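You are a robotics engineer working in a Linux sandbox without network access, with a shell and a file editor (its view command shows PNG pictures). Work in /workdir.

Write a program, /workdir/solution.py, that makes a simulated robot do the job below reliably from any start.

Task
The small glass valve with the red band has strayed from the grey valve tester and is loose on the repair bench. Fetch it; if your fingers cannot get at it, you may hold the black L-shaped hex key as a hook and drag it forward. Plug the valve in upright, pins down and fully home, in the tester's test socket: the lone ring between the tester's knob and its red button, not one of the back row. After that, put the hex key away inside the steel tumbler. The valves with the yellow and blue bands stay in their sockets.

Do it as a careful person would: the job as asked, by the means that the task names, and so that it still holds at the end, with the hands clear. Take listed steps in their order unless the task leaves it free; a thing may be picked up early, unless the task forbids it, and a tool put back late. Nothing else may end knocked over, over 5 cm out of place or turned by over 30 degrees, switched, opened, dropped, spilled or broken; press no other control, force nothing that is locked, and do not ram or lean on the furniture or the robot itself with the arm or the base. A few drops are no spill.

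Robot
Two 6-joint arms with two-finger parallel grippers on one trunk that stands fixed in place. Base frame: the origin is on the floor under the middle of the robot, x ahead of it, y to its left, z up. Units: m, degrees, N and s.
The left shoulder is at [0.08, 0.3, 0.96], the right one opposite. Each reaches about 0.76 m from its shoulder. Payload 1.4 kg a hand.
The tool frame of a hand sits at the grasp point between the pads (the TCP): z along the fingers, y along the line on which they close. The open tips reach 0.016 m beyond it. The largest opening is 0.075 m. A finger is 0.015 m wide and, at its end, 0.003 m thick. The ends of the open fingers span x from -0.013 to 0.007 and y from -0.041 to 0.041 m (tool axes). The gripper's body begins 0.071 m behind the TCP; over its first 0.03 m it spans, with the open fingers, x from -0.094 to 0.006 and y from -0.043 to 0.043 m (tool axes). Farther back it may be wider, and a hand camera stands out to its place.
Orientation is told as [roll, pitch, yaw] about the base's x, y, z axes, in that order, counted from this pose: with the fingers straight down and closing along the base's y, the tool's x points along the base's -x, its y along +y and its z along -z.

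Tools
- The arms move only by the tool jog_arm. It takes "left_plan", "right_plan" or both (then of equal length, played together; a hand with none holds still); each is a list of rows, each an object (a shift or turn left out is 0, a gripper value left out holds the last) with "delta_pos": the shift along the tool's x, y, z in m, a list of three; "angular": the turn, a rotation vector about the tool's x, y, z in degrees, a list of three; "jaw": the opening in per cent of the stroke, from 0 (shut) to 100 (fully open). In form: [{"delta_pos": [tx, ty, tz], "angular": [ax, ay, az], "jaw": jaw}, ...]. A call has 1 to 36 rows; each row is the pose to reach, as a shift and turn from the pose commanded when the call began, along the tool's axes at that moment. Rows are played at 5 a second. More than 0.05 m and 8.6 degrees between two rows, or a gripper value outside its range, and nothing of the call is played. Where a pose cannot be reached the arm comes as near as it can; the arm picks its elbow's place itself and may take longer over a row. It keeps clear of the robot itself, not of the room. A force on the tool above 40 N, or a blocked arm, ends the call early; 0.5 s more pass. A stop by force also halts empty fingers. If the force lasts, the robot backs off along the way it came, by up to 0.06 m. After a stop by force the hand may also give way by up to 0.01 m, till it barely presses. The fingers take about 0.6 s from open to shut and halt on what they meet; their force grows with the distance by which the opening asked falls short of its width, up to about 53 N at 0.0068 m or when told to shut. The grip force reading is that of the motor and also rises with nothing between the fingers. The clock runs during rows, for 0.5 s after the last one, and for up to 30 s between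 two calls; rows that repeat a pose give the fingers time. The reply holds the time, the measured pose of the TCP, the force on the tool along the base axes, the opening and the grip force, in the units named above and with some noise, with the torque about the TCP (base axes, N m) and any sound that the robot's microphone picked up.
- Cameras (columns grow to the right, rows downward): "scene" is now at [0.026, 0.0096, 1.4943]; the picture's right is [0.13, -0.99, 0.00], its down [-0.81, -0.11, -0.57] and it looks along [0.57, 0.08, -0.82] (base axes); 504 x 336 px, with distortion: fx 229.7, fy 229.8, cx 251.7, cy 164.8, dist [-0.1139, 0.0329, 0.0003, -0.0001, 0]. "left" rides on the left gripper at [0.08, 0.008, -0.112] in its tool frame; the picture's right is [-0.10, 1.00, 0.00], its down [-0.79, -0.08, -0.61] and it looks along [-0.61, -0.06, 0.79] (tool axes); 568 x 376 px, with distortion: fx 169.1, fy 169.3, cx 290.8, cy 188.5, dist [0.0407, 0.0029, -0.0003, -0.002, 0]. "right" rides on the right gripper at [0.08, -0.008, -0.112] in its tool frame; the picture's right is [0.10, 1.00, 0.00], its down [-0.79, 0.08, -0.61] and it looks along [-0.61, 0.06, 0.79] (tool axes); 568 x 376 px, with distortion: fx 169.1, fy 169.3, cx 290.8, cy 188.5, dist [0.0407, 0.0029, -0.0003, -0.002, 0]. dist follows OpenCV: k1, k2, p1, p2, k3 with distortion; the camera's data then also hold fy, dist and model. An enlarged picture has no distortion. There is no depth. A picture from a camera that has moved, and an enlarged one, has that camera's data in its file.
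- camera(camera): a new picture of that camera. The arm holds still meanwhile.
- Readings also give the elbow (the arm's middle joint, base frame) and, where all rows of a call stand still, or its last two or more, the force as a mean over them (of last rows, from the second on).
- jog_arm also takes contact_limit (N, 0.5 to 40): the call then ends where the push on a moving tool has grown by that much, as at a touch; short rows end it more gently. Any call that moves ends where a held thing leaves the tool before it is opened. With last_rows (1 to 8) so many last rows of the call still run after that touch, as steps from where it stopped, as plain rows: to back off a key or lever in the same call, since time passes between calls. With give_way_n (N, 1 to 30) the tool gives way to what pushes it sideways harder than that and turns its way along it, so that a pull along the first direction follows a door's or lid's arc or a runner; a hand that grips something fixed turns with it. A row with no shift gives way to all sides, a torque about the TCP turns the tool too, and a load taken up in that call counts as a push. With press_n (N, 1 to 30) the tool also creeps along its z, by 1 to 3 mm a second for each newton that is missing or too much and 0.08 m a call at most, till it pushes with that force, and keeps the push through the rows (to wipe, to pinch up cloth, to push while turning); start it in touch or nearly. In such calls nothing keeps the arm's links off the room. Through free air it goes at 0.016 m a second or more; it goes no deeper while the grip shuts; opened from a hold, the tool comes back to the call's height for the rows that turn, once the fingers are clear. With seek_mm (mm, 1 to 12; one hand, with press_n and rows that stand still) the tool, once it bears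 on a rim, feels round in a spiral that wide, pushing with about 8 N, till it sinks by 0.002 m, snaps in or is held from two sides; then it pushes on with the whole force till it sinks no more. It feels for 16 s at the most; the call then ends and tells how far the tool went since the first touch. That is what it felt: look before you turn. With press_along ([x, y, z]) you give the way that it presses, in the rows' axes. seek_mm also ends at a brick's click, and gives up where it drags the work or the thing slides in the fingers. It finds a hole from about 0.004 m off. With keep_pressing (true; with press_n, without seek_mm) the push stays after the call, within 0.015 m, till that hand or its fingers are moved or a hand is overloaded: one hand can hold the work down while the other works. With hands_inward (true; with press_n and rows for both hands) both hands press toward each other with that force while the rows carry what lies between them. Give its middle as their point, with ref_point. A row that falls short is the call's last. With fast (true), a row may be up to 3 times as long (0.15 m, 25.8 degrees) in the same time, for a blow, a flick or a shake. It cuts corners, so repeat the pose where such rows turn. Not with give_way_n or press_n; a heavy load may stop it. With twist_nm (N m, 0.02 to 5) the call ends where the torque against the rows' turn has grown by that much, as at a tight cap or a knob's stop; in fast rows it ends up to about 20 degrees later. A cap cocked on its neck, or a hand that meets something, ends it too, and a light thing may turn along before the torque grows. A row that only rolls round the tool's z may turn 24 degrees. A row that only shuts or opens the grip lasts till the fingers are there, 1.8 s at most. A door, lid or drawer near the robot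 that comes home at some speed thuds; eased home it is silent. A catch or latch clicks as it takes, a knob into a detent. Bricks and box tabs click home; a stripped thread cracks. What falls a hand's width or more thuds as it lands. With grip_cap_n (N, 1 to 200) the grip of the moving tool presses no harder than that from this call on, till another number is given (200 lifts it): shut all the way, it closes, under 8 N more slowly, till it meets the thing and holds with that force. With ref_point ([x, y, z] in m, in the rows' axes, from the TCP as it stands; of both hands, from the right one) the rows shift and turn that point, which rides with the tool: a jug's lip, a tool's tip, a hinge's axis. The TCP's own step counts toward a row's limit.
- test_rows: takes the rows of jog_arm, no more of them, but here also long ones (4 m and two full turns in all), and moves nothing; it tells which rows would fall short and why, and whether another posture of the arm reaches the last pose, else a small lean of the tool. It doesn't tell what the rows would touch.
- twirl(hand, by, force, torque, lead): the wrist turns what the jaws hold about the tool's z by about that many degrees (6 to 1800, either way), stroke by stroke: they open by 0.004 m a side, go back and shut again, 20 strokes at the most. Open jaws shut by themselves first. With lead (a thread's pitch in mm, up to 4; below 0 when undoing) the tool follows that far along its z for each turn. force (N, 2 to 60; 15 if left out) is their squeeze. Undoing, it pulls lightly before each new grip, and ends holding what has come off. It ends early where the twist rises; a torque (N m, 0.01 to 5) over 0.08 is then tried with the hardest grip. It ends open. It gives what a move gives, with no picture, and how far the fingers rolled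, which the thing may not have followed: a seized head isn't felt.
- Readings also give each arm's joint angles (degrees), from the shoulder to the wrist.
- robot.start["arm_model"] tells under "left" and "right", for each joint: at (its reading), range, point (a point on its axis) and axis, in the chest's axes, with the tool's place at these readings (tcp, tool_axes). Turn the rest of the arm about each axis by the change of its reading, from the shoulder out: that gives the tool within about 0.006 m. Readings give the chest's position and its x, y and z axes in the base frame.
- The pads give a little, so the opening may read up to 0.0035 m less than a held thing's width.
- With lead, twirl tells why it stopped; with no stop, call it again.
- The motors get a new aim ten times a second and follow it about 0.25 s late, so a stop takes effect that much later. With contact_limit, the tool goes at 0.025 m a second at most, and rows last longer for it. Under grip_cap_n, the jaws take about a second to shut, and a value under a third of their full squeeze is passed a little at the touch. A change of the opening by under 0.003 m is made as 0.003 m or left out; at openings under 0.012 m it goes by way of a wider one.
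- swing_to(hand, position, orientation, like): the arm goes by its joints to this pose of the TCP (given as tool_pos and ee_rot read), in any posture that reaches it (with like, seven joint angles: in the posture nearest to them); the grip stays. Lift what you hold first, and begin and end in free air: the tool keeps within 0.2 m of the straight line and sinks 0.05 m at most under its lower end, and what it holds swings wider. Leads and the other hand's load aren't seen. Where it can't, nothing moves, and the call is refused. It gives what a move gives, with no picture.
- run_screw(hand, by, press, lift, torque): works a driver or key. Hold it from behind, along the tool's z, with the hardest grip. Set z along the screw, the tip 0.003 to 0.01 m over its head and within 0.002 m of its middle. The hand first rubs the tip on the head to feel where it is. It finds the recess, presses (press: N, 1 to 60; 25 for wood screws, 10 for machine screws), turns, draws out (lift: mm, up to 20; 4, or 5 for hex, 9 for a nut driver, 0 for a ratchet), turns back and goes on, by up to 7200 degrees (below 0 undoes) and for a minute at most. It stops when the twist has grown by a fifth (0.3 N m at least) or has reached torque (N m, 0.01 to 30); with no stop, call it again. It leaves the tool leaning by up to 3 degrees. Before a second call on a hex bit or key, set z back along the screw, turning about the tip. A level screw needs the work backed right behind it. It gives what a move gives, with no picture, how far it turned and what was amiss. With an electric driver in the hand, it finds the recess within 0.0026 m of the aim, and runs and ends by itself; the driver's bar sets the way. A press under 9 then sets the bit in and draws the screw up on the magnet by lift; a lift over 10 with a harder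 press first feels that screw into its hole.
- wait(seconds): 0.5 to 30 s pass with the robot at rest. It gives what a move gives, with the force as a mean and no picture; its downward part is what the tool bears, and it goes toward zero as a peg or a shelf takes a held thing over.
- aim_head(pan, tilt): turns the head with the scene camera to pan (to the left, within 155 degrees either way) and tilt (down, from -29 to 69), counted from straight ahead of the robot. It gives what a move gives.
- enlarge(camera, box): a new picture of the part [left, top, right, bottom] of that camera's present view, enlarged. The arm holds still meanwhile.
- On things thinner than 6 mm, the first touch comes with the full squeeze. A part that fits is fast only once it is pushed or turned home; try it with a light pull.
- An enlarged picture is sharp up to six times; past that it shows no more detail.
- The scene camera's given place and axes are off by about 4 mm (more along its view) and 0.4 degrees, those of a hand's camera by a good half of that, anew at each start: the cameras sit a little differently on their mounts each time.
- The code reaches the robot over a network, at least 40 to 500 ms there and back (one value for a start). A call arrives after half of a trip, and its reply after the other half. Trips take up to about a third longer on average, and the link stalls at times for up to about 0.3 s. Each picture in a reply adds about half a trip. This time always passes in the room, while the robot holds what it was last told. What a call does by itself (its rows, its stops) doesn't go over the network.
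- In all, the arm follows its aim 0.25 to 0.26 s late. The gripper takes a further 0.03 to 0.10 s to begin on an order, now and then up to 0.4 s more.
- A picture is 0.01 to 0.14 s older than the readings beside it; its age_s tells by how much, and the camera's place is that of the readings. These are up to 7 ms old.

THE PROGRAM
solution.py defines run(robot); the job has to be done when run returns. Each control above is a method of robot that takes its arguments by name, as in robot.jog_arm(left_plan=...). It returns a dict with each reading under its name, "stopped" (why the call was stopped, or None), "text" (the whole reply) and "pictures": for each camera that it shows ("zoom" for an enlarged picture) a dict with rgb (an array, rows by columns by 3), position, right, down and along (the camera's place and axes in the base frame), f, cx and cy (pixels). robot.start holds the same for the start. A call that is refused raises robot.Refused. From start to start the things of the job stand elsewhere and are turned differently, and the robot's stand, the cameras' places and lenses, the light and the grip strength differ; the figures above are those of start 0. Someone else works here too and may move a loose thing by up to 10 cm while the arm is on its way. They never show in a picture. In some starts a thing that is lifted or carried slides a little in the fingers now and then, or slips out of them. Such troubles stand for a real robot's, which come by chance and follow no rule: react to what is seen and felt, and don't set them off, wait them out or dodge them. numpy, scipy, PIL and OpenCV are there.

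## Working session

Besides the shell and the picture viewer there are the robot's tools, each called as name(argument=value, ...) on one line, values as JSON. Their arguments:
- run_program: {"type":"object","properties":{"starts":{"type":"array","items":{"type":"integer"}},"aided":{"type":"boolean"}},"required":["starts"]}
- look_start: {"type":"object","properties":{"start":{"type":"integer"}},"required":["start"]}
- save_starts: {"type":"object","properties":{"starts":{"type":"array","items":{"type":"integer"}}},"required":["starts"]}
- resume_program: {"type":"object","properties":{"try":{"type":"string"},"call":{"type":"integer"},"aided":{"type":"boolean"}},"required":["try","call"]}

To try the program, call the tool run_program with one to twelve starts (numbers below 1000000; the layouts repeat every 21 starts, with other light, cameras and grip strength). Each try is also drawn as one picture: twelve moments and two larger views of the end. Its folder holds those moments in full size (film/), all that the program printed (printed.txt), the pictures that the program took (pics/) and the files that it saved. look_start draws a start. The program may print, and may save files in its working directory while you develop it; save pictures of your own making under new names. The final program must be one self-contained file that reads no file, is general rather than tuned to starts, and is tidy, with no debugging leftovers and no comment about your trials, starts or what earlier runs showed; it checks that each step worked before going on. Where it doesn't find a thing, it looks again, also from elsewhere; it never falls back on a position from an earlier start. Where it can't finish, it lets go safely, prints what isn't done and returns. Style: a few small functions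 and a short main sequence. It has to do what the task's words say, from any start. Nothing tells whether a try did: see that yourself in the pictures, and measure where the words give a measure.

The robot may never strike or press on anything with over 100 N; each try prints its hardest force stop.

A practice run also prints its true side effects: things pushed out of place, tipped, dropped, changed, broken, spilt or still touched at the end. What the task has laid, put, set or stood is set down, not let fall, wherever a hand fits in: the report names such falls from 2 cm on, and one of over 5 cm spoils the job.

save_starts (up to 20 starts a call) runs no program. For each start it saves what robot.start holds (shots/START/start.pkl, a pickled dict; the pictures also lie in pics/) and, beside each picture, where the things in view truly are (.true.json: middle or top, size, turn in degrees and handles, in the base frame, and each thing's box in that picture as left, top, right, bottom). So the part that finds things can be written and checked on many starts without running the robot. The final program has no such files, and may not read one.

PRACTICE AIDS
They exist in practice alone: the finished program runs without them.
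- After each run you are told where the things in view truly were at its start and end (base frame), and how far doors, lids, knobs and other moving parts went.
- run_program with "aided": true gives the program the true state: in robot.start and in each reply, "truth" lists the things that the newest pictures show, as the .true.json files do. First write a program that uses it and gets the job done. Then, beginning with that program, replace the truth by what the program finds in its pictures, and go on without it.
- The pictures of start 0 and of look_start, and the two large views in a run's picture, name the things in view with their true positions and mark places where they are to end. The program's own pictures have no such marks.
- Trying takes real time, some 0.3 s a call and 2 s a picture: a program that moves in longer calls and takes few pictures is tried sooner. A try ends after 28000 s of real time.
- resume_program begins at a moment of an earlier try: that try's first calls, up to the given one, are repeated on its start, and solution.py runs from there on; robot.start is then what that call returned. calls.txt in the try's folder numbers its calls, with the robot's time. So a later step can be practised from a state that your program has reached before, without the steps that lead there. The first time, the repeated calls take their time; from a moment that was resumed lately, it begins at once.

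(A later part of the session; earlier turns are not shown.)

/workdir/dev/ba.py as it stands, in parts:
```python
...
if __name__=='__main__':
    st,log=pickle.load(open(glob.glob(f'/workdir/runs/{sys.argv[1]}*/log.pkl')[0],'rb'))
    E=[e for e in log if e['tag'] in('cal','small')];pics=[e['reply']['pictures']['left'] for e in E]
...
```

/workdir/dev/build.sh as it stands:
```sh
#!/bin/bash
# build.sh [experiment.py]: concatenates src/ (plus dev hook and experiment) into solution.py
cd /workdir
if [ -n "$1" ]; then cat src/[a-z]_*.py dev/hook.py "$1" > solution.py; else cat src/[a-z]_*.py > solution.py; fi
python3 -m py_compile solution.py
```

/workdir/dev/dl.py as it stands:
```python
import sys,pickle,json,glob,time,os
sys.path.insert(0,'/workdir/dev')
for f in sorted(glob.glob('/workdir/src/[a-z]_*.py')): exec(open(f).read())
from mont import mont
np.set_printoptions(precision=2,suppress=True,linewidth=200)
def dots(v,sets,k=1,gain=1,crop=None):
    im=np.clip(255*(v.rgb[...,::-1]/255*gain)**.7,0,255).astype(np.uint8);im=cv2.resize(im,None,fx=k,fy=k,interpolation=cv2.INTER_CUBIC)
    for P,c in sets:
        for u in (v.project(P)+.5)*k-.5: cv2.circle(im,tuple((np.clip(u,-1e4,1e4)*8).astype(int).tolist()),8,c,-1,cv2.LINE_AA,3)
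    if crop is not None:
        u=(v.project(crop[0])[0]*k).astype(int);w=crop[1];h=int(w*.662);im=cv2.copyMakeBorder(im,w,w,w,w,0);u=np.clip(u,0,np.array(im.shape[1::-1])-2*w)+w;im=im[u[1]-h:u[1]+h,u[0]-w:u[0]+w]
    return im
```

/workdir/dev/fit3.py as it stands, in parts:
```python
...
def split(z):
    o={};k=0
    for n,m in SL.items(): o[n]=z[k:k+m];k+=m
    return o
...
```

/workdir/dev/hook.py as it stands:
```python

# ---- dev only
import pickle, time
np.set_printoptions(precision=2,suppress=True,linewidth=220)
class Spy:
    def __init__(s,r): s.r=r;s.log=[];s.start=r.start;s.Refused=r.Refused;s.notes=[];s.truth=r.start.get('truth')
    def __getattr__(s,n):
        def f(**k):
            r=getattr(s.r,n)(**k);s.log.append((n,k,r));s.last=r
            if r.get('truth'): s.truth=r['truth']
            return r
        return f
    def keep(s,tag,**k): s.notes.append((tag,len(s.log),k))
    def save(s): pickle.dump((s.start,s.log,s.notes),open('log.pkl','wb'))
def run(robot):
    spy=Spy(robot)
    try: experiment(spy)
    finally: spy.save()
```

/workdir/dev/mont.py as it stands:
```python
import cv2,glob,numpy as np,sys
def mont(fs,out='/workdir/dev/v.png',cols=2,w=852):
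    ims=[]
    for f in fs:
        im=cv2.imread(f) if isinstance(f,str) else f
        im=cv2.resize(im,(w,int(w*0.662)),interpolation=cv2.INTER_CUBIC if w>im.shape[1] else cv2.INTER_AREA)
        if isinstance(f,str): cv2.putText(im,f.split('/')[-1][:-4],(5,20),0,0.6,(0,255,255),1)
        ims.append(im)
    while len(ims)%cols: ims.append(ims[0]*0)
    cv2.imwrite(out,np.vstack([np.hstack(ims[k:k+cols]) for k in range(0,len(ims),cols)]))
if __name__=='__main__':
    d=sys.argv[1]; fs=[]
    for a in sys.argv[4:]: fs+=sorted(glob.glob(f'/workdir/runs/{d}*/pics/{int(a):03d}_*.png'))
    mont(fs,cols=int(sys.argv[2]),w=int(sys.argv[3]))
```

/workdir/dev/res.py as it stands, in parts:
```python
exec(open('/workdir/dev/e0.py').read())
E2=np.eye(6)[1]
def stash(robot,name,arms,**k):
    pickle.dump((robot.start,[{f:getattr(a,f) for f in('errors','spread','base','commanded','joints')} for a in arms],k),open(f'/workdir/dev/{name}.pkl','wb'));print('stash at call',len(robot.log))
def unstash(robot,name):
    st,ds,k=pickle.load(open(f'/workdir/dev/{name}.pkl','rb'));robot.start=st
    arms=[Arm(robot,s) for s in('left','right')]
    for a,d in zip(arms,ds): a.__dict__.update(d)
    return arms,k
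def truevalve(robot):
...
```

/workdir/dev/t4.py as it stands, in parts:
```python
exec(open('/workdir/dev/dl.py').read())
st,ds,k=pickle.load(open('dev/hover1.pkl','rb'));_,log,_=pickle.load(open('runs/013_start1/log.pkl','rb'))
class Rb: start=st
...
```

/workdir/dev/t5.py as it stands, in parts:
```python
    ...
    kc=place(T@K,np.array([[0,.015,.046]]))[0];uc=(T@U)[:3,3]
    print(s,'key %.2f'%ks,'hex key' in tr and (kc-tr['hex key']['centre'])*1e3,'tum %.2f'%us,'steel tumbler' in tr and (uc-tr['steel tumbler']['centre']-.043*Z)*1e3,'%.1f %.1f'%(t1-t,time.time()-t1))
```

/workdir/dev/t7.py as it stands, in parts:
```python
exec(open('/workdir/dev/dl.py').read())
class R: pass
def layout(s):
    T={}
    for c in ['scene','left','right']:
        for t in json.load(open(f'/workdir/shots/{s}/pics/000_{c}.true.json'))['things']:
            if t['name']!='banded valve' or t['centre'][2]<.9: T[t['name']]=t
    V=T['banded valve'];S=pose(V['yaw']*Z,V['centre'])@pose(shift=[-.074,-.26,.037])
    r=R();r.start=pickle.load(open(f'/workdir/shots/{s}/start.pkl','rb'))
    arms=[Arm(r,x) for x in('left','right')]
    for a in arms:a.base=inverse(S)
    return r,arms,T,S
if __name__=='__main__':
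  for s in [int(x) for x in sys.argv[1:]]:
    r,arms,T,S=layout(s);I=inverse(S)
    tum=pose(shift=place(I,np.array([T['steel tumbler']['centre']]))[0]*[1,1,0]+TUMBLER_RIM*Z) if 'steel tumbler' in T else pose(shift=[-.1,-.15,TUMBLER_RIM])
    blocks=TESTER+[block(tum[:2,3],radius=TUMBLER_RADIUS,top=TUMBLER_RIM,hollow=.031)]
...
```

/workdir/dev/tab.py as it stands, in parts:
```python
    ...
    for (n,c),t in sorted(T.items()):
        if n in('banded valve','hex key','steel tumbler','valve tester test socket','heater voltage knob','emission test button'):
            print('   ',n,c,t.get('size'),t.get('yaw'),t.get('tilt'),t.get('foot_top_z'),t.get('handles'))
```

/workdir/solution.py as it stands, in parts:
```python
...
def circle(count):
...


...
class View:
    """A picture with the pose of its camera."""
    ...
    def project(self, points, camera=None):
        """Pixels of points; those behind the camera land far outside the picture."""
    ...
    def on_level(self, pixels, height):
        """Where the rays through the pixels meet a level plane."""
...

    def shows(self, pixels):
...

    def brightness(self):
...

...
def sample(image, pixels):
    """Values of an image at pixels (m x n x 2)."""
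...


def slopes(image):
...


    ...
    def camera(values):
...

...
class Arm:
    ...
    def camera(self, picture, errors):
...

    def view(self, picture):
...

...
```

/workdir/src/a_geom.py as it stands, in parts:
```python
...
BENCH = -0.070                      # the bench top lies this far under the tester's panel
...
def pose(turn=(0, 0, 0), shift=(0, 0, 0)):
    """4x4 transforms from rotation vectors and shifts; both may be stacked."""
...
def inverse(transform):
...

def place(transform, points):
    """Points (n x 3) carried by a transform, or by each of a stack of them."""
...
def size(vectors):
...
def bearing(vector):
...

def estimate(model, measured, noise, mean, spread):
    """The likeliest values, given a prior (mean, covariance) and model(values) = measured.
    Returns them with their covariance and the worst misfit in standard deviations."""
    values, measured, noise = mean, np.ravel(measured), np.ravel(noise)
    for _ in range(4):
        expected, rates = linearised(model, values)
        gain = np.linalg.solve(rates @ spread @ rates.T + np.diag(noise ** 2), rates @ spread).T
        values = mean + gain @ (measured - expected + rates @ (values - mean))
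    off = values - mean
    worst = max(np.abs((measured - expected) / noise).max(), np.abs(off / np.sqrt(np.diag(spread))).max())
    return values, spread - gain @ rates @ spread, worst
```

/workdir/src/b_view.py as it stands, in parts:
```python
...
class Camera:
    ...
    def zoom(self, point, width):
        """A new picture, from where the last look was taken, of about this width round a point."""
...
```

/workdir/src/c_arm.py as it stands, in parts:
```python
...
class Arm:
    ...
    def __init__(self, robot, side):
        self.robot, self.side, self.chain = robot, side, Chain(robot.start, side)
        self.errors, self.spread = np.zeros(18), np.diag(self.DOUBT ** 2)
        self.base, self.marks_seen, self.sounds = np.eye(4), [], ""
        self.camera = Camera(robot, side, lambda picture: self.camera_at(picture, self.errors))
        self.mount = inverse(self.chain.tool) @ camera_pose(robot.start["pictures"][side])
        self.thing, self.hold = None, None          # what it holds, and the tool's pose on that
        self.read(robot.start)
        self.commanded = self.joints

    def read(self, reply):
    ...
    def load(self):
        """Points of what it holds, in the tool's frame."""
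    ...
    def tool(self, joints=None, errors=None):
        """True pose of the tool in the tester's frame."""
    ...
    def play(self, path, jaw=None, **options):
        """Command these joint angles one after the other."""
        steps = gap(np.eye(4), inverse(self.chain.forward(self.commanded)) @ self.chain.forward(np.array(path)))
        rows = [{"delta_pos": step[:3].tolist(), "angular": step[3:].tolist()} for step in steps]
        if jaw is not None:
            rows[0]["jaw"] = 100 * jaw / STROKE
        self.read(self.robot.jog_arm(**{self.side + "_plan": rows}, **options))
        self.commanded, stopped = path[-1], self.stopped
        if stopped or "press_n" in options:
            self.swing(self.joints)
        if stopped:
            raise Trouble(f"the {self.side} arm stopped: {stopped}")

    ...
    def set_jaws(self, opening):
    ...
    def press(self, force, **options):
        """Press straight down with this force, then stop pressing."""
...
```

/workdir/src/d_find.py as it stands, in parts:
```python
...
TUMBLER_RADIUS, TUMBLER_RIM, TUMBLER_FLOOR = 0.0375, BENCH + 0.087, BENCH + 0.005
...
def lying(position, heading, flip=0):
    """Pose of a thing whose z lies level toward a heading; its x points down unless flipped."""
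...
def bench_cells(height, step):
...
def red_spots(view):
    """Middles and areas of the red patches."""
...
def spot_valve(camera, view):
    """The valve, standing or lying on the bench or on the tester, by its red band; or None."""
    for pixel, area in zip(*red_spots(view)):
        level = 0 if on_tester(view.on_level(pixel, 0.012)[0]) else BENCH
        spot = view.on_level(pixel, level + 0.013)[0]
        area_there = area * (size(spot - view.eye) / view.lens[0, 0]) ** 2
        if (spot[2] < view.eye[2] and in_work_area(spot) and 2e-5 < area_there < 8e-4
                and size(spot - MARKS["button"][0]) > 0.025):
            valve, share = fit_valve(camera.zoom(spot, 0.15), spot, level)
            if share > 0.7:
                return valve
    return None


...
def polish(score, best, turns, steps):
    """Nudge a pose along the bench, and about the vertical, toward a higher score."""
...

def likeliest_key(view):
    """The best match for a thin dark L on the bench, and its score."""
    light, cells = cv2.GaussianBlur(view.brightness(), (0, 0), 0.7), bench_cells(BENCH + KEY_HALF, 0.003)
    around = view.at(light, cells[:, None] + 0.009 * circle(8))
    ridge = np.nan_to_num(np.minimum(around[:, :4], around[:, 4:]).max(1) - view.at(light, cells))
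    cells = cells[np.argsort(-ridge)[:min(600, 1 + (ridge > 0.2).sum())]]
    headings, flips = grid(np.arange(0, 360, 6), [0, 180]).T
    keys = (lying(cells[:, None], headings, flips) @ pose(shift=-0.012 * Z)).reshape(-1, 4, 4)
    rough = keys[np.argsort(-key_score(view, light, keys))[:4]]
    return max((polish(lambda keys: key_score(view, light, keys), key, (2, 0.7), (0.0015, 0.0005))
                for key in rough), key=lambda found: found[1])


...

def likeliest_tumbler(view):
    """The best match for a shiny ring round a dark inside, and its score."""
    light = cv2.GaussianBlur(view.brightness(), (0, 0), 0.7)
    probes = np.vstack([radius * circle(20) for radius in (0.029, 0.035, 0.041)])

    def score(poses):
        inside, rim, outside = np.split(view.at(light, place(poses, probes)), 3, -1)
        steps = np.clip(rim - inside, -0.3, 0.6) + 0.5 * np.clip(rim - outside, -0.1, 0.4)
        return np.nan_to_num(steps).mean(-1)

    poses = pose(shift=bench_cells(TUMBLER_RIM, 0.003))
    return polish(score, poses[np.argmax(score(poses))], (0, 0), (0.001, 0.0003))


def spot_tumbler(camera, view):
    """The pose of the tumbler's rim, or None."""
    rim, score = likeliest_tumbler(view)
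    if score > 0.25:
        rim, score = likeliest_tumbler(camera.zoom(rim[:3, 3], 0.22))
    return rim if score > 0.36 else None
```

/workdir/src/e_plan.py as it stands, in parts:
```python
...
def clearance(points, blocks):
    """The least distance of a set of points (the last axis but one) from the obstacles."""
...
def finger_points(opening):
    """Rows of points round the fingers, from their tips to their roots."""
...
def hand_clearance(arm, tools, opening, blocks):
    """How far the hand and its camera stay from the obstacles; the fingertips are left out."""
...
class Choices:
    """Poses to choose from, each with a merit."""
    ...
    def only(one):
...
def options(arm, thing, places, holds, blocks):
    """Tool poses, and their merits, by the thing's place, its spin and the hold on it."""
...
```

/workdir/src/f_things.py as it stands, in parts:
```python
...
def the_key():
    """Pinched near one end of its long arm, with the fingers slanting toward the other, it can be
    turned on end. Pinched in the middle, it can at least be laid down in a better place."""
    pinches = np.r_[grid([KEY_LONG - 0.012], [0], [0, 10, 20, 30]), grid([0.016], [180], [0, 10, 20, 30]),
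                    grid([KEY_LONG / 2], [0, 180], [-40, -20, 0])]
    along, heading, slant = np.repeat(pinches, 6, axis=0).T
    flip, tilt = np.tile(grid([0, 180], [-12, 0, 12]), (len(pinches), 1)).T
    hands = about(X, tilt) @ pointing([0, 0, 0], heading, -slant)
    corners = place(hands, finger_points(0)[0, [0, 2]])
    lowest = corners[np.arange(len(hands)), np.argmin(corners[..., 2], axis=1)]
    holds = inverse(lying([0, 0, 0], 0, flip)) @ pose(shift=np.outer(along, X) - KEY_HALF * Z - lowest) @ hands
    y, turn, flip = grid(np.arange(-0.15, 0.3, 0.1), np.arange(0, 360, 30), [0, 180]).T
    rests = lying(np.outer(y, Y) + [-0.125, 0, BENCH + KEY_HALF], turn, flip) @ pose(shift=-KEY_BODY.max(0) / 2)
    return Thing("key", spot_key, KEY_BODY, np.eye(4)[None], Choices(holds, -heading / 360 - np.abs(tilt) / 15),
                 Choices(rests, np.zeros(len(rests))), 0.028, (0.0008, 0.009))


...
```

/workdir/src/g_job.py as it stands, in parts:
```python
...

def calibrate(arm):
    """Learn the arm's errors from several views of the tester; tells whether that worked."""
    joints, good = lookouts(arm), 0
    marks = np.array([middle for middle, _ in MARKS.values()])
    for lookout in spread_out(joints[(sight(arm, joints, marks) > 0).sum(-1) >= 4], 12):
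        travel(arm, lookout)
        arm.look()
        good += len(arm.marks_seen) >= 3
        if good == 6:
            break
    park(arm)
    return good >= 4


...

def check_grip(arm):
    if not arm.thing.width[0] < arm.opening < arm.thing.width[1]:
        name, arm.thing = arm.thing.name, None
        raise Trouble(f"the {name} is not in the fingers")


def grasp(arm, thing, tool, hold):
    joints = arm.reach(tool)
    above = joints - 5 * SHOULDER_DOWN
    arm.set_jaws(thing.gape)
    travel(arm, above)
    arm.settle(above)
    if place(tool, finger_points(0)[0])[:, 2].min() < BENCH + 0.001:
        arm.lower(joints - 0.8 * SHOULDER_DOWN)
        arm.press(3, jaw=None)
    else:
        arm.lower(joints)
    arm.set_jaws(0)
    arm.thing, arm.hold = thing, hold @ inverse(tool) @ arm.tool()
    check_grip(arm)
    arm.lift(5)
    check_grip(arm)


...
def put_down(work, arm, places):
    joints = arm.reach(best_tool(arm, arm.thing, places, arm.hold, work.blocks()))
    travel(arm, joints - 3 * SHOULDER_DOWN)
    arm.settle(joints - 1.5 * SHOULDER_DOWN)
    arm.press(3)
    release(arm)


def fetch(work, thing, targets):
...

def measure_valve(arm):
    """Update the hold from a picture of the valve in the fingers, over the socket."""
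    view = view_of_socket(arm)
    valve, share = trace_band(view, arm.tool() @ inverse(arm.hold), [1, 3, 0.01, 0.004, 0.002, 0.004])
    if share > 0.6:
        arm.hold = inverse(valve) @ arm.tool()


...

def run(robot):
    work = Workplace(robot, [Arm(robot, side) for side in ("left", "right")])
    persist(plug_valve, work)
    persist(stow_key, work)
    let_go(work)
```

```bash
cd /workdir && cat > dev/t8.py <<'EOF'
__name__='x'
exec(open('/workdir/dev/t7.py').read())
r,arms,T,S=layout(7);a=arms[0]
blocks=TESTER
at=lying([-.12,.2,BENCH+KEY_HALF],70,0)@pose(shift=-KEY_BODY.max(0)/2)
tools,m=options(a,KEY,Choices.only(at),KEY.holds,blocks)
print(m.reshape(-1,6))
t=tools.reshape(-1,4,4);print((hand_clearance(a,t,KEY.gape,blocks)*1e3).reshape(-1,6)[:8]);print((clearance(place(t,finger_points(KEY.gape)[0]),blocks)*1e3).reshape(-1,6)[:8])
print(a.chain.low,a.chain.high)
EOF
python3 dev/t8.py
```

```text
[[ -3.44  -3.01   -inf   -inf   -inf   -inf]
 [ -4.35   -inf   -inf   -inf   -inf   -inf]
 [ -6.37   -inf   -inf   -inf   -inf   -inf]
 [  -inf   -inf   -inf   -inf   -inf   -inf]
 [ -4.32  -2.8  -11.     -inf   -inf   -inf]
 [ -4.97  -3.1   -8.29   -inf   -inf   -inf]
 [ -6.7   -3.68  -8.26   -inf   -inf   -inf]
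 [  -inf  -4.89   -inf   -inf   -inf   -inf]
 [ -4.83  -2.94  -6.14   -inf   -inf   -inf]
 [ -3.71  -2.64   -inf   -inf   -inf   -inf]
 [ -3.39  -2.3    -inf   -inf   -inf   -inf]
 [  -inf   -inf   -inf   -inf   -inf   -inf]
 [ -5.96  -4.07   -inf   -inf   -inf   -inf]
 [ -4.55  -2.99 -14.11   -inf   -inf   -inf]]
[[   9.71   10.     -1.96 -202.8  -201.   -202.8 ]
 [   7.32    0.2    -8.13 -196.6  -197.7  -196.6 ]
 [   4.56   -3.31  -11.04 -184.46 -188.23 -184.46]
 [  -8.85  -15.66  -25.72 -175.2  -177.98 -177.18]
 [   9.71   14.5     5.74 -202.8  -201.   -202.8 ]
 [   7.32   12.05    5.41 -196.6  -197.7  -196.6 ]
 [   4.56    9.24    4.56 -184.46 -188.23 -184.46]
 [   1.54    6.14    1.54 -177.18 -177.98 -175.2 ]]
[[-3.53 -0.   -3.53  1.47  5.    1.47]
 [-3.53 -0.   -3.53 -1.08  2.4  -1.08]
 [-3.53 -0.   -3.53 -3.55 -0.13 -3.55]
 [-3.53 -0.   -3.53 -5.87 -2.5  -5.87]
 [-3.53 -0.   -3.53  1.47  5.    1.47]
 [-3.53 -0.   -3.53 -1.08  2.4  -1.08]
 [-3.53 -0.   -3.53 -3.55 -0.13 -3.55]
 [-3.53 -0.   -3.53 -5.87 -2.5  -5.87]]
[-148.  -88.    2.  -88.    2. -118.] [173. 118. 175.  88. 178. 118.]
```

```bash
cd /workdir && df -h . | tail -1 && python3 - <<'EOF'
p='src/f_things.py';s=open(p).read()
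s=s.replace('-heading / 360 - np.abs(tilt) / 15','-heading / 360 - np.abs(tilt) / 8')
open(p,'w').write(s)
p='src/g_job.py';s=open(p).read()
s=s.replace('''        arm.press(3, jaw=None)
''','''        arm.press(3)
        arm.set_jaws(thing.width[1] + 0.004)
        arm.press(3)
''')
open(p,'w').write(s)
p='dev/hook.py';s=open(p).read()
s=s.replace('def run(robot):','experiment=run\ndef run(robot):')
open(p,'w').write(s)
EOF
echo "" > dev/x0.py; dev/build.sh dev/x0.py
cat > dev/rp.py <<'EOF'
# replay a logged run with the current src, printing diagnostics: rp.py RUNGLOB [-q]
exec(open('/workdir/dev/dl.py').read())
import builtins
class End(BaseException): pass
class Replay:
    class Refused(Exception): pass
    def __init__(s,d):
        s.start,s.log,_=pickle.load(open(d+'/log.pkl','rb'));s.i=0;s.truth={};s.dir=d
        al=[t for r in [s.start]+[l[2] for l in s.log] for t in r.get('truth') or []]
        g=lambda n:next((np.array(t['centre']) for t in al if t['name']==n),None)
        so,kn=g('valve tester test socket'),g('heater voltage knob')
        s.S=None if so is None else pose(np.round((bearing(kn-so)-90)/5)*5*Z,[so[0],so[1],.89])
        s.eat(s.start)
    def eat(s,r):
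        for t in r.get('truth') or []:
            c=place(inverse(s.S),np.array([t['centre']]))[0]
            n={'banded valve':'valve','hex key':'key','steel tumbler':'tumbler'}.get(t['name'])
            if n is None or(n=='valve' and abs(c[0]-.115)<.002 and abs(c[2]-.028)<.002 and min(abs(c[1]-.07),abs(c[1]-.02))<.002):continue
            s.truth[n]=(c,t,s.i)
    def tr(s,n):
        if n not in s.truth: return '?'
        c,t,i=s.truth[n];return f"{(c*1e3).round().astype(int)} yaw{t['yaw']:.0f} tilt{t['tilt']}"+('' if i==s.i else f'@{i}')
    def __getattr__(s,n):
        def f(**k):
            if s.i>=len(s.log): raise End('log over')
            m,kk,r=s.log[s.i]
            if m!=n: raise End(f'diverged at {s.i+1}: {n} vs {m}')
            s.i+=1;s.eat(r);s.last=r
            if r.get('stopped') or r.get('heard'): say('!',r.get('stopped'),r.get('heard'))
            return r
        return f
def say(*a):
    if LOUD: builtins.print(R.i,*a)
def wrap(name,after,obj=None):
    f=getattr(obj,name) if obj else globals()[name]
    def g(*a,**k):
        r=f(*a,**k);after(r,*a,**k);return r
    if obj: setattr(obj,name,g)
    else: globals()[name]=g
    return g
mm=lambda v:(np.asarray(v)*1e3).round(1)
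mid=lambda th,at:place(at,{'valve':np.array([[0,0,.033]]),'key':np.array([[0,.0155,.045]])}[th])[0]
def instrument():
    wrap('calibrate',lambda r,a:say('cal',a.side,r,a.errors[:9].round(1),mm(a.errors[9:12]).round()))
    wrap('likeliest_key',lambda r,v:say('key %.2f'%r[1],mm(mid('key',r[0])).round(),R.tr('key')) if r[1]>.2 else 0)
    wrap('likeliest_tumbler',lambda r,v:say('tum %.2f'%r[1],mm(r[0][:2,3]).round(),R.tr('tumbler')) if r[1]>.2 else 0)
    wrap('fit_valve',lambda r,v,sp,l:say('valve %.2f'%r[1],mm(sp).round() if r[0] is None else mm(mid('valve',r[0])),R.tr('valve') if r[1]>.5 else ''))
    wrap('plan',lambda r,arms,th,*a:say('plan',th.name,r[0].side,'hold',int(np.argmin(size((th.holds.poses-r[1]).reshape(-1,16)))),None if r[2] is None else mm(r[2][:2,3])))
    wrap('check_grip',lambda r,a:say('grip %.1f'%(a.opening*1e3),mm(mid(a.thing.name,a.tool()@inverse(a.hold)))))
    def mv(r,a):
        v=a.tool()@inverse(a.hold);say('measured',mm(mid('valve',v)),np.degrees(v[:2,2]).round(1),a.marks_seen,R.tr('valve'))
    wrap('measure_valve',mv)
    wrap('press',lambda r,a,f,**k:say('pressed',f,mm(a.tool()[:3,3]) if not a.thing else mm((a.tool()@inverse(a.hold))[:3,3]),'tips',mm(place(a.tool(),finger_points(a.opening)[0])[:,2].min()-BENCH)),Arm)
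def replay(d,loud=True):
    global R,LOUD
    R=Replay(d);LOUD=loud;builtins.print('==',d.split('/')[-1],len(R.log),'calls')
    try: run(R)
    except End as e: builtins.print('END',e)
    except Trouble as e: builtins.print('TROUBLE',e)
if __name__=='__main__':
    instrument()
    for d in sorted(glob.glob(f'/workdir/runs/{sys.argv[1]}')): replay(d)
EOF
```

```text
/dev/vda        252G  1.8G   80G   3% /
```

run_program(starts=[1], aided=true)

```text
start 1: the program crashed; ended at 143 s after 85 calls; force stops 0; side effects: none; picture: runs/014_start1/film.png
truly, at the start (base frame, m): banded valve middle [0.7, 0.32, 0.853], turned 0.0 degrees; valve tester test socket middle [0.626, 0.06, 0.892], turned -90.0 degrees; hex key middle [0.53, 0.216, 0.822], turned 105.0 degrees; steel tumbler middle [0.527, -0.068, 0.864], turned -15.0 degrees; heater voltage knob middle [0.626, 0.155, 0.899], turned to 0.0 degrees (shut 0.0, open 120.0); valve tester power switch middle [0.626, -0.14, 0.896], turned to -7.0 degrees (shut -7.0, open 7.0); shorts test button middle [0.621, -0.085, 0.894], slid to -0.0 (shut 0.0, open 0.003); crimping lever middle [0.599, -0.55, 1.007], turned to -50.0 degrees (shut -50.0, open 3.0); emission test button middle [0.621, -0.03, 0.894], slid to -0.0 (shut 0.0, open 0.003); small parts drawer middle [0.636, 0.5, 0.716], slid to 0.0 (shut 0.0, open 0.3); banded valve middle [0.741, 0.13, 0.918], turned -90.0 degrees; waxing sponge middle [0.536, -0.67, 0.836]; banded valve middle [0.741, 0.08, 0.918], turned -90.0 degrees; soldering iron middle [0.781, 0.53, 0.863], turned -90.0 degrees; string drawer middle [0.636, 0.0, 0.716], slid to 0.0 (shut 0.0, open 0.3); soldering iron stand middle [0.756, 0.53, 0.846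], turned -90.0 degrees
truly, at the end (base frame, m): banded valve middle [0.7, 0.32, 0.853], turned 0.0 degrees; valve tester test socket middle [0.626, 0.06, 0.892], turned -90.0 degrees; hex key middle [0.53, 0.216, 0.822], turned 105.0 degrees; steel tumbler middle [0.527, -0.068, 0.864], turned -15.0 degrees; valve tester power switch middle [0.626, -0.14, 0.896], turned to -7.0 degrees (shut -7.0, open 7.0); shorts test button middle [0.621, -0.085, 0.894], slid to -0.0 (shut 0.0, open 0.003); emission test button middle [0.621, -0.03, 0.894], slid to -0.0 (shut 0.0, open 0.003); turns counter reset button middle [0.608, -0.34, 0.944], slid to -0.0 (shut 0.0, open 0.003); pickup winder crank middle [0.548, -0.37, 0.895], turned to 0.0 degrees (shut 0.0, open 360.0); pickup bobbin middle [0.716, -0.34, 0.895], turned to 0.0 degrees (shut 0.0, open 360.0); banded valve middle [0.741, 0.08, 0.918], turned -90.0 degrees; heater voltage knob middle [0.626, 0.155, 0.899], turned to 0.0 degrees (shut 0.0, open 120.0); string drawer middle [0.636, 0.0, 0.716], slid to 0.0 (shut 0.0, open 0.3); banded valve middle [0.741, 0.13, 0.918], turned -90.0 degrees; dummy load switch middle [0.9, -0.135, 0.952], turned to -7.0 degrees (shut -7.0, open 7.0); crimping lever middle [0.599, -0.55, 1.007], turned to -50.0 degrees (shut -50.0, open 3.0)
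truly, parts that move: heater voltage knob turns from 0 (shut) to 120 (open) degrees: 0 at the start, 0 to 0 on the way, 0 at the end; valve tester power switch turns from -7 (shut) to 7 (open) degrees: -7 at the start, -7 to -7 on the way, -7 at the end; shorts test button slides from 0 (shut) to 3 (open) mm: -0 at the start, -0 to -0 on the way, -0 at the end; crimping lever turns from -50 (shut) to 3 (open) degrees: -50 at the start, -50 to -50 on the way, -50 at the end; emission test button slides from 0 (shut) to 3 (open) mm: -0 at the start, -0 to -0 on the way, -0 at the end; small parts drawer slides from 0 (shut) to 300 (open) mm: 0 at the start, 0 to 0 on the way, 0 at the end; string drawer slides from 0 (shut) to 300 (open) mm: 0 at the start, 0 to 0 on the way, 0 at the end; pickup winder crank turns from 0 (shut) to 360 (open) degrees: 0 at the start, 0 to 0 on the way, 0 at the end
Trying again, as the valve is nowhere to be seen.
Traceback (most recent call last):
  File "solution.py", line 1112, in persist
    return step(work)
  File "solution.py", line 1058, in plug_valve
    arm = fetch(work, VALVE, Choices.only(SEATED))
  File "solution.py", line 1026, in fetch
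    at = work.find(thing.name, thing.spot)
  File "solution.py", line 964, in find
    raise Trouble(f"the {name} is nowhere to be seen")
<run_path>.Trouble: the valve is nowhere to be seen

During handling of the above exception, another exception occurred:

Traceback (most recent call last):
  File "solution.py", line 1141, in run
    try: experiment(spy)
         ~~~~~~~~~~^^^^^
  File "solution.py", line 1121, in run
    persist(plug_valve, work)
    ~~~~~~~^^^^^^^^^^^^^^^^^^
  File "solution.py", line 1115, in persist
    let_go(work)
    ~~~~~~^^^^^^
  File "solution.py", line 1105, in let_go
    arm.set_jaws(max(arm.opening, 0.055))
    ~~~~~~~~~~~~^^^^^^^^^^^^^^^^^^^^^^^^^
  File "solution.py", line 485, in set_jaws
    self.play([self.commanded] * 4, jaw=opening)
    ~~~~~~~~~^^^^^^^^^^^^^^^^^^^^^^^^^^^^^^^^^^^
  File "solution.py", line 441, in play
    self.read(self.robot.jog_arm(**{self.side + "_plan": rows}, **options))
              ~~~~~~~~~~~~~~~~~~^^^^^^^^^^^^^^^^^^^^^^^^^^^^^^^^^^^^^^^^^^
  File "solution.py", line 1132, in f
    r=getattr(s.r,n)(**k);s.log.append((n,k,r));s.last=r
Refused: 100.13333333333334 is not a number from 0 to 100
```

```bash
cd /workdir && wc -l src/*.py && sed -i 's/rows\[0\]\["jaw"\] = 100 \* jaw \/ STROKE/rows[0]["jaw"] = 100 * min(jaw \/ STROKE, 1)/' src/c_arm.py && python3 dev/rp.py '014*' 2>&1 | tail -50; ls runs/014_start1/pics | grep png | tr '\n' ' '
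```

```text
  106 src/a_geom.py
  200 src/b_view.py
  186 src/c_arm.py
  182 src/d_find.py
  149 src/e_plan.py
   51 src/f_things.py
  249 src/g_job.py
 1123 total
== 014_start1 84 calls
19 cal left True [ 0.5  0.2  0.6  2.9  1.1  0.6  1.2 -0.  -0. ] [ 7.  0. 15.]
32 cal right True [-0.1  0.6  1.6 -0.7  1.3 -1.1  0.6  0.4 -0. ] [-6.  3. 20.]
34 tum 0.38 [-25. 294.] [ -99 -128  -26] yaw-15 tilt0
35 tum 0.38 [-25. 295.] [ -99 -128  -26] yaw-15 tilt0
38 valve 0.00 [ 70. 250. -57.] 
41 valve 0.00 [ 71. 250. -57.] 
45 valve 0.50 [-38.4 -62.5  12.5] 
48 valve 0.56 [  38.9 -193.6    8.3] [ 74 260 -37] yaw0 tilt0
53 valve 0.38 [ 100.2 -371.   -58.8] 
63 valve 0.00 [153.5 134.8  33. ] 
73 valve 0.47 [-35.  -72.5   9.1] 
79 valve 0.41 [-190.2   -2.7  -58.9] 
84 valve 0.41 [164.4 157.7   9.7] 
Trying again, as the valve is nowhere to be seen.
END log over
000_left.png 000_right.png 000_scene.png 007_scene.png 008_zoom.png 011_left.png 013_left.png 016_left.png 018_left.png 021_left.png 023_left.png 028_right.png 030_right.png 033_right.png 035_right.png 038_right.png 040_right.png 043_scene.png 044_zoom.png 045_zoom.png 046_scene.png 047_zoom.png 048_zoom.png 049_zoom.png 050_zoom.png 051_zoom.png 052_zoom.png 054_left.png 055_zoom.png 058_left.png 059_zoom.png 061_left.png 064_left.png 065_zoom.png 069_right.png 072_right.png 074_right.png 077_right.png 078_zoom.png 082_left.png 084_left.png 087_left.png 089_left.png 090_zoom.png 094_right.png 097_right.png 098_zoom.png 100_right.png 102_right.png 103_zoom.png 
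```

```bash
cd /workdir && cat > dev/lv.py <<'EOF'
# lv.py RUN cols width calls... : montage of logged pictures (calls may be RUNGLOB:call)
import sys,pickle,glob,cv2,numpy as np
from mont import mont
L={};ims=[];run=sys.argv[1]
for a in sys.argv[4:]:
    if ':' in a: run,a=a.split(':')
    if run not in L: L[run]=pickle.load(open(glob.glob(f'/workdir/runs/*{run}*/log.pkl')[0],'rb'))[1]
    p=L[run][int(a)-1][2].get('pictures') or {}
    for n,q in p.items():
        im=(255*(q['rgb'][...,::-1]/255)**.7).astype(np.uint8);cv2.putText(im,f'{run}:{a} {n}',(5,18),0,.55,(0,255,255),1);ims.append(im)
mont(ims,cols=int(sys.argv[2]),w=int(sys.argv[3]))
EOF
python3 - <<'EOF'
import pickle
l=pickle.load(open('/workdir/runs/014_start1/log.pkl','rb'))[1]
print([(i+1,n[:3],list(r.get('pictures') or {})) for i,(n,k,r) in enumerate(l) if r.get('pictures')])
EOF
python3 dev/lv.py 014 3 600 34 35 38 44 45 47 48 50 52
```

```text
[(5, 'cam', ['scene']), (6, 'enl', ['zoom']), (8, 'cam', ['left']), (10, 'cam', ['left']), (12, 'cam', ['left']), (14, 'cam', ['left']), (16, 'cam', ['left']), (18, 'cam', ['left']), (21, 'cam', ['right']), (23, 'cam', ['right']), (25, 'cam', ['right']), (27, 'cam', ['right']), (29, 'cam', ['right']), (31, 'cam', ['right']), (33, 'cam', ['scene']), (34, 'enl', ['zoom']), (35, 'enl', ['zoom']), (36, 'cam', ['scene']), (37, 'enl', ['zoom']), (38, 'enl', ['zoom']), (39, 'enl', ['zoom']), (40, 'enl', ['zoom']), (41, 'enl', ['zoom']), (42, 'enl', ['zoom']), (44, 'cam', ['left']), (45, 'enl', ['zoom']), (47, 'cam', ['left']), (48, 'enl', ['zoom']), (50, 'cam', ['left']), (52, 'cam', ['left']), (53, 'enl', ['zoom']), (56, 'cam', ['right']), (58, 'cam', ['right']), (60, 'cam', ['right']), (62, 'cam', ['right']), (63, 'enl', ['zoom']), (66, 'cam', ['left']), (68, 'cam',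 ['left']), (70, 'cam', ['left']), (72, 'cam', ['left']), (73, 'enl', ['zoom']), (76, 'cam', ['right']), (78, 'cam', ['right']), (79, 'enl', ['zoom']), (81, 'cam', ['right']), (83, 'cam', ['right']), (84, 'enl', ['zoom'])]
```

View /workdir/dev/v.png

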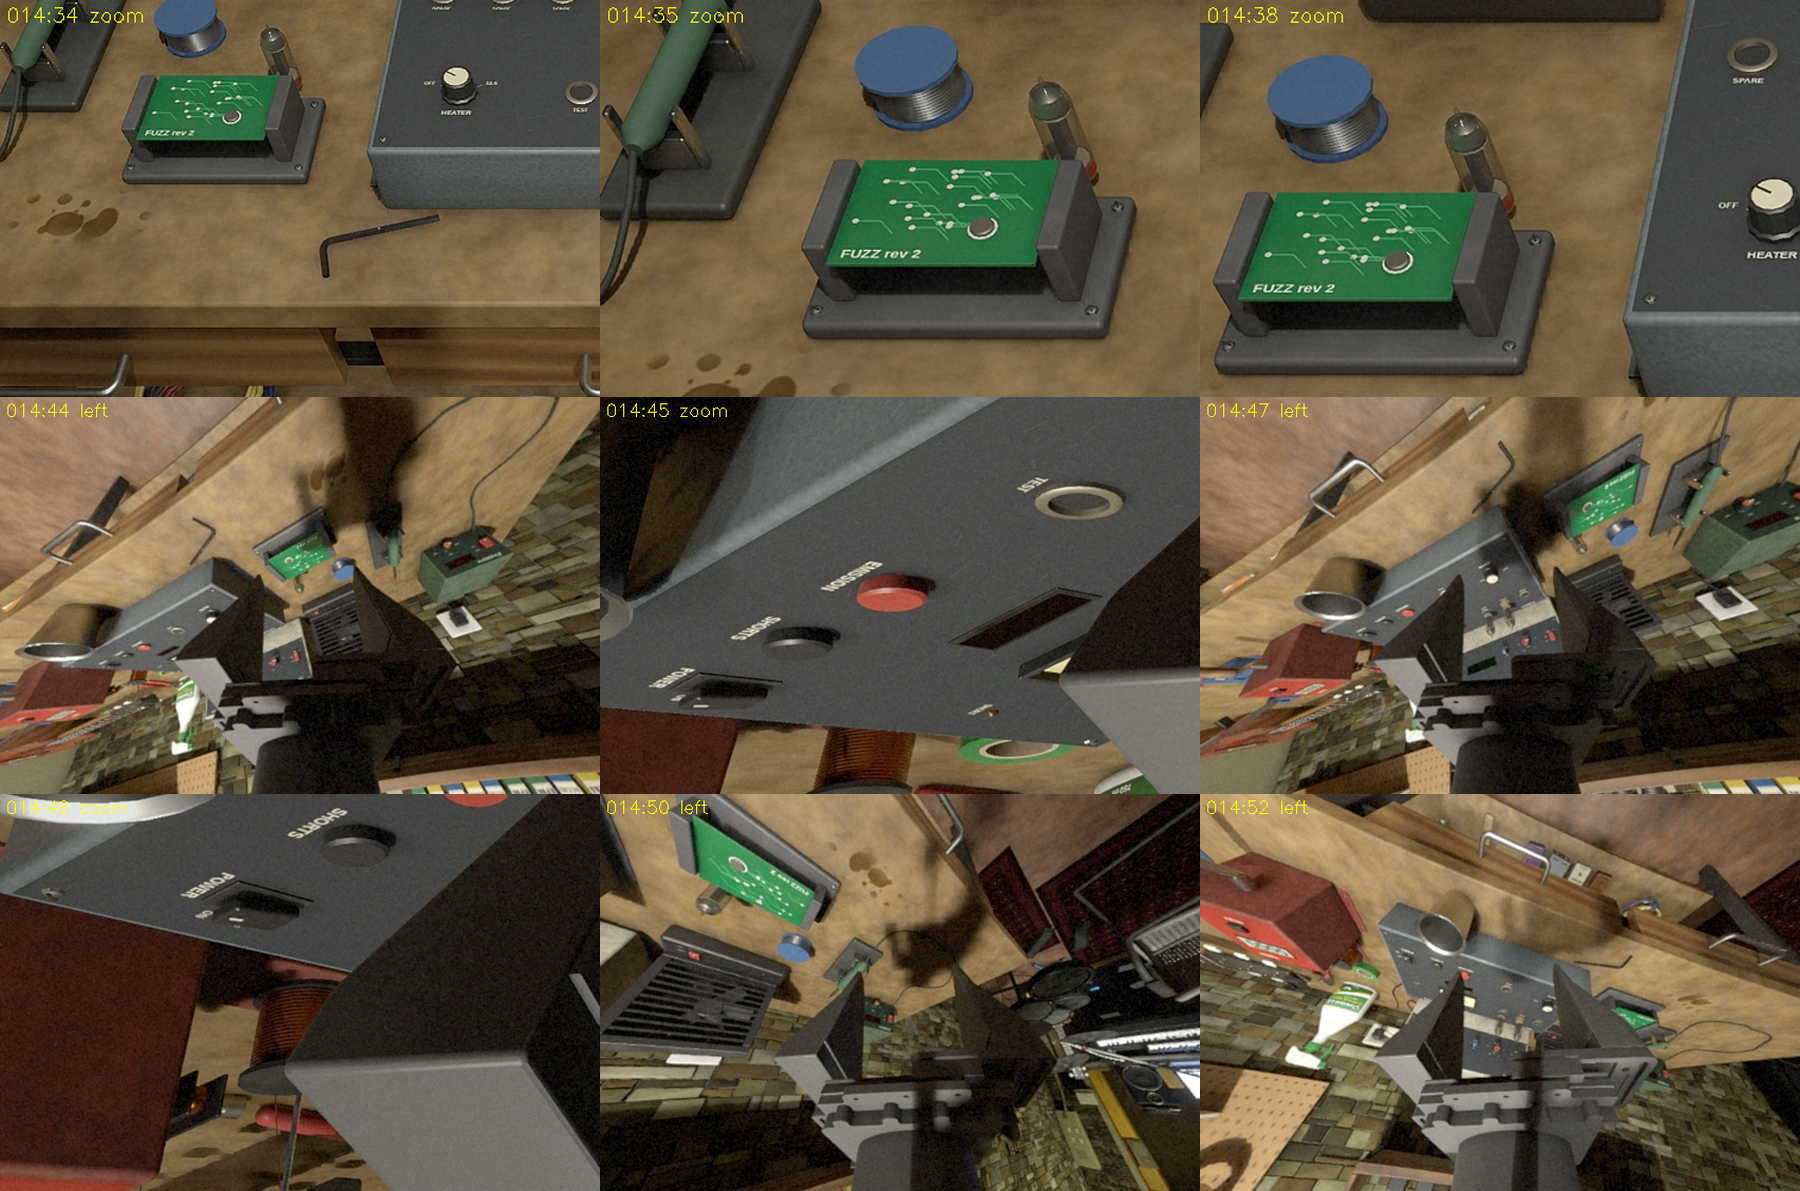

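```bash
cd /workdir && python3 - <<'EOF'
p='src/d_find.py';s=open(p).read()
i=s.index('def likeliest_tumbler')
s=s[:i]+'''def likeliest_tumbler(view):
    """The best match for a shiny ring round a darker inside, and its score."""
    slope, ring = slopes(view.brightness(), 1), circle(28)

    def score(poses):
        inner, outer = (view.project(place(poses, radius * ring)) for radius in (0.032, TUMBLER_RADIUS))
        normals = (np.roll(inner, 1, -2) - np.roll(inner, -1, -2))[..., ::-1] * [-1, 1]
        normals /= size(normals)[..., None] + 1e-9
        inner, outer = ((found * normals).sum(-1) / (size(found) + 0.015)
                        for found in (sample(slope, inner), sample(slope, outer)))
        return (2 * inner * np.abs(inner) + outer ** 2).mean(-1) / 3

    cells = bench_cells(TUMBLER_RIM, 0.0035)
    poses = pose(shift=cells[view.shows(view.project(cells))])
    if not len(poses):
        return None, 0
    return polish(score, poses[np.argmax(score(poses))], (0, 0), (0.001, 0.0003))


def spot_tumbler(camera, view):
    """The pose of the tumbler's rim, or None."""
    rim, score = likeliest_tumbler(view)
    if score > 0.25:
        rim, score = likeliest_tumbler(camera.zoom(rim[:3, 3], 0.3))
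    return rim if score > 0.4 else None


'''
open(p,'w').write(s)
EOF
cat > dev/vw.py <<'EOF'
# collects (call, View, truth) for every picture of a logged run, using the solution.py that made it
__name__='x'
exec(open('/workdir/dev/rp.py').read())
def views_of(d):
    f=d+'/views.pkl'
    if not os.path.exists(f):
        src=open(d+'/solution.py').read().split('# ---- dev only')[0];ns={'__name__':'builtins'};exec(src,ns)
        global R,LOUD
        R=Replay(d);LOUD=False;out={};old=ns['View'].__post_init__
        def init(v):
            old(v)
            for j in range(max(0,R.i-3),R.i):
                if any(p is v.picture for p in (R.log[j][2].get('pictures') or {}).values()) and (j==R.i-1):
                    out[j+1]=(j+1,R.log[j][1]['camera'],R.log[j][0],v.pose.copy(),{n:t for n,t in R.truth.items()})
        ns['View'].__post_init__=init;ns['print']=lambda *a,**k:0
        try: ns['run'](R)
        except BaseException as e: pass
        pickle.dump(list(out.values())[2:],open(f,'wb'))
    log=pickle.load(open(d+'/log.pkl','rb'))[1]
    return [(i,cam+('*' if kind=='enlarge' else ''),View(list(log[i-1][2]['pictures'].values())[0],P),tr) for i,cam,kind,P,tr in pickle.load(open(f,'rb'))]
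EOF
cat > dev/t9.py <<'EOF'
exec(open('/workdir/dev/vw.py').read())
for i,cam,v,tr in views_of('/workdir/runs/014_start1'):
    t=time.time();U,us=likeliest_tumbler(v);t1=time.time();K,ks=likeliest_key(v);t2=time.time()
    sp=[mm(v.on_level(p,BENCH+.013)[0,:2]).round().tolist() for p,a in zip(*red_spots(v)) if size(v.on_level(p,BENCH+.013)[0,:2]-[.074,.26])<.03]
    print(i,cam,'tum %.2f'%us,None if U is None else (lambda e:mm(e) if size(e)<.02 else 'F')(U[:2,3]-tr['tumbler'][0][:2]),'key %.2f'%ks,(lambda e:mm(e) if size(e)<.02 else 'F')((mid('key',K)-tr['key'][0])[:2]),sp,'%.1f %.1f'%(t1-t,t2-t1))
EOF
python3 dev/t9.py
```

```text
8 left tum 0.55 F key 0.41 F [] 0.1 0.5
10 left tum 0.59 F key 0.46 F [] 0.1 0.4
12 left tum 0.43 F key 0.52 F [] 0.1 0.3
14 left tum 0.53 F key 0.47 F [] 0.1 0.2
16 left tum 0.59 F key 0.88 [0.5 1.8] [] 0.1 0.3
18 left tum 0.66 F key 0.37 F [] 0.1 0.4
21 right tum 0.56 F key 1.20 [-2.5  2.8] [] 0.1 0.4
23 right tum 0.63 F key 0.60 [-2.3  4.4] [] 0.1 0.3
25 right tum 0.54 F key 0.44 F [] 0.1 0.2
27 right tum 0.54 F key 0.46 F [[63.0, 257.0]] 0.1 0.4
29 right tum 0.63 F key 0.70 [-2.   3.7] [] 0.1 0.3
31 right tum 0.55 F key 0.31 F [] 0.1 0.3
33 scene tum 0.48 F key 0.71 [1.4 0.9] [] 0.2 0.4
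34 scene* tum 0.34 F key 1.20 [-0.9 -0.2] [[71.0, 250.0]] 0.1 0.3
35 scene* tum 0.32 F key 0.66 F [[71.0, 250.0]] 0.0 0.5
36 scene tum 0.48 F key 0.73 [1.4 0.9] [] 0.2 0.4
37 scene* tum 0.36 F key 1.20 [-1.4  1.3] [[70.0, 250.0]] 0.1 0.3
38 scene* tum 0.29 F key 0.65 F [[70.0, 249.0]] 0.0 0.4
39 scene* tum 0.36 [4.8 3.9] key 0.48 F [] 0.0 0.3
40 scene* tum 0.33 F key 0.68 F [[71.0, 250.0]] 0.1 0.5
41 scene* tum 0.29 F key 0.67 F [[70.0, 249.0]] 0.0 0.3
42 scene* tum 0.33 F key 0.47 F [] 0.1 0.2
44 left tum 0.54 F key 1.19 [0.2 1.4] [] 0.2 0.4
45 left* tum 0.26 F key 0.31 F [] 0.0 0.2
47 left tum 0.52 F key 0.99 [-0.1  2.8] [] 0.2 0.4
48 left* tum 0.35 F key 0.27 F [] 0.0 0.2
50 left tum 0.44 F key 0.65 F [] 0.1 0.4
52 left tum 0.59 F key 1.00 [-1.7  3.4] [] 0.2 0.4
53 left* tum 0.28 F key 0.48 F [] 0.0 0.2
56 right tum 0.55 F key 0.46 F [] 0.1 0.4
58 right tum 0.46 F key 0.37 F [] 0.1 0.2
60 right tum 0.63 F key 0.59 F [] 0.2 0.4
62 right tum 0.47 F key 0.46 F [] 0.1 0.2
63 right* tum 0.21 F key 0.00 F [] 0.0 0.0
66 left tum 0.48 F key 0.54 F [] 0.1 0.4
68 left tum 0.47 F key 0.49 F [] 0.1 0.4
70 left tum 0.40 F key 0.51 F [] 0.1 0.4
72 left tum 0.67 F key 1.05 [-0.2 -0.1] [] 0.2 0.4
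73 left* tum 0.37 F key 0.72 F [] 0.0 0.3
76 right tum 0.44 F key 0.44 F [] 0.0 0.1
78 right tum 0.49 F key 0.65 [-3.1  4.4] [] 0.2 0.4
79 right* tum 0.16 F key 0.23 F [] 0.0 0.2
81 right tum 0.61 F key 0.43 F [] 0.1 0.3
83 right tum 0.54 F key 0.40 F [] 0.1 0.5
84 right* tum 0.35 F key 0.00 F [] 0.0 0.0
```

```bash
cd /workdir && cat > dev/t10.py <<'EOF'
exec(open('/workdir/dev/vw.py').read())
ims=[]
for i,cam,v,tr in views_of('/workdir/runs/014_start1'):
    if i in(39,52,58,21,27,47):
        c=tr['tumbler'][0]*[1,1,0]+TUMBLER_RIM*Z
        ims.append(dots(v,[(c+r*circle(16),(0,0,255)) for r in(.032,.0375)],k=4,crop=(c,240 if i==39 else 200)))
mont(ims,cols=3,w=600)
EOF
python3 dev/t10.py
```

```text
(no output)
```

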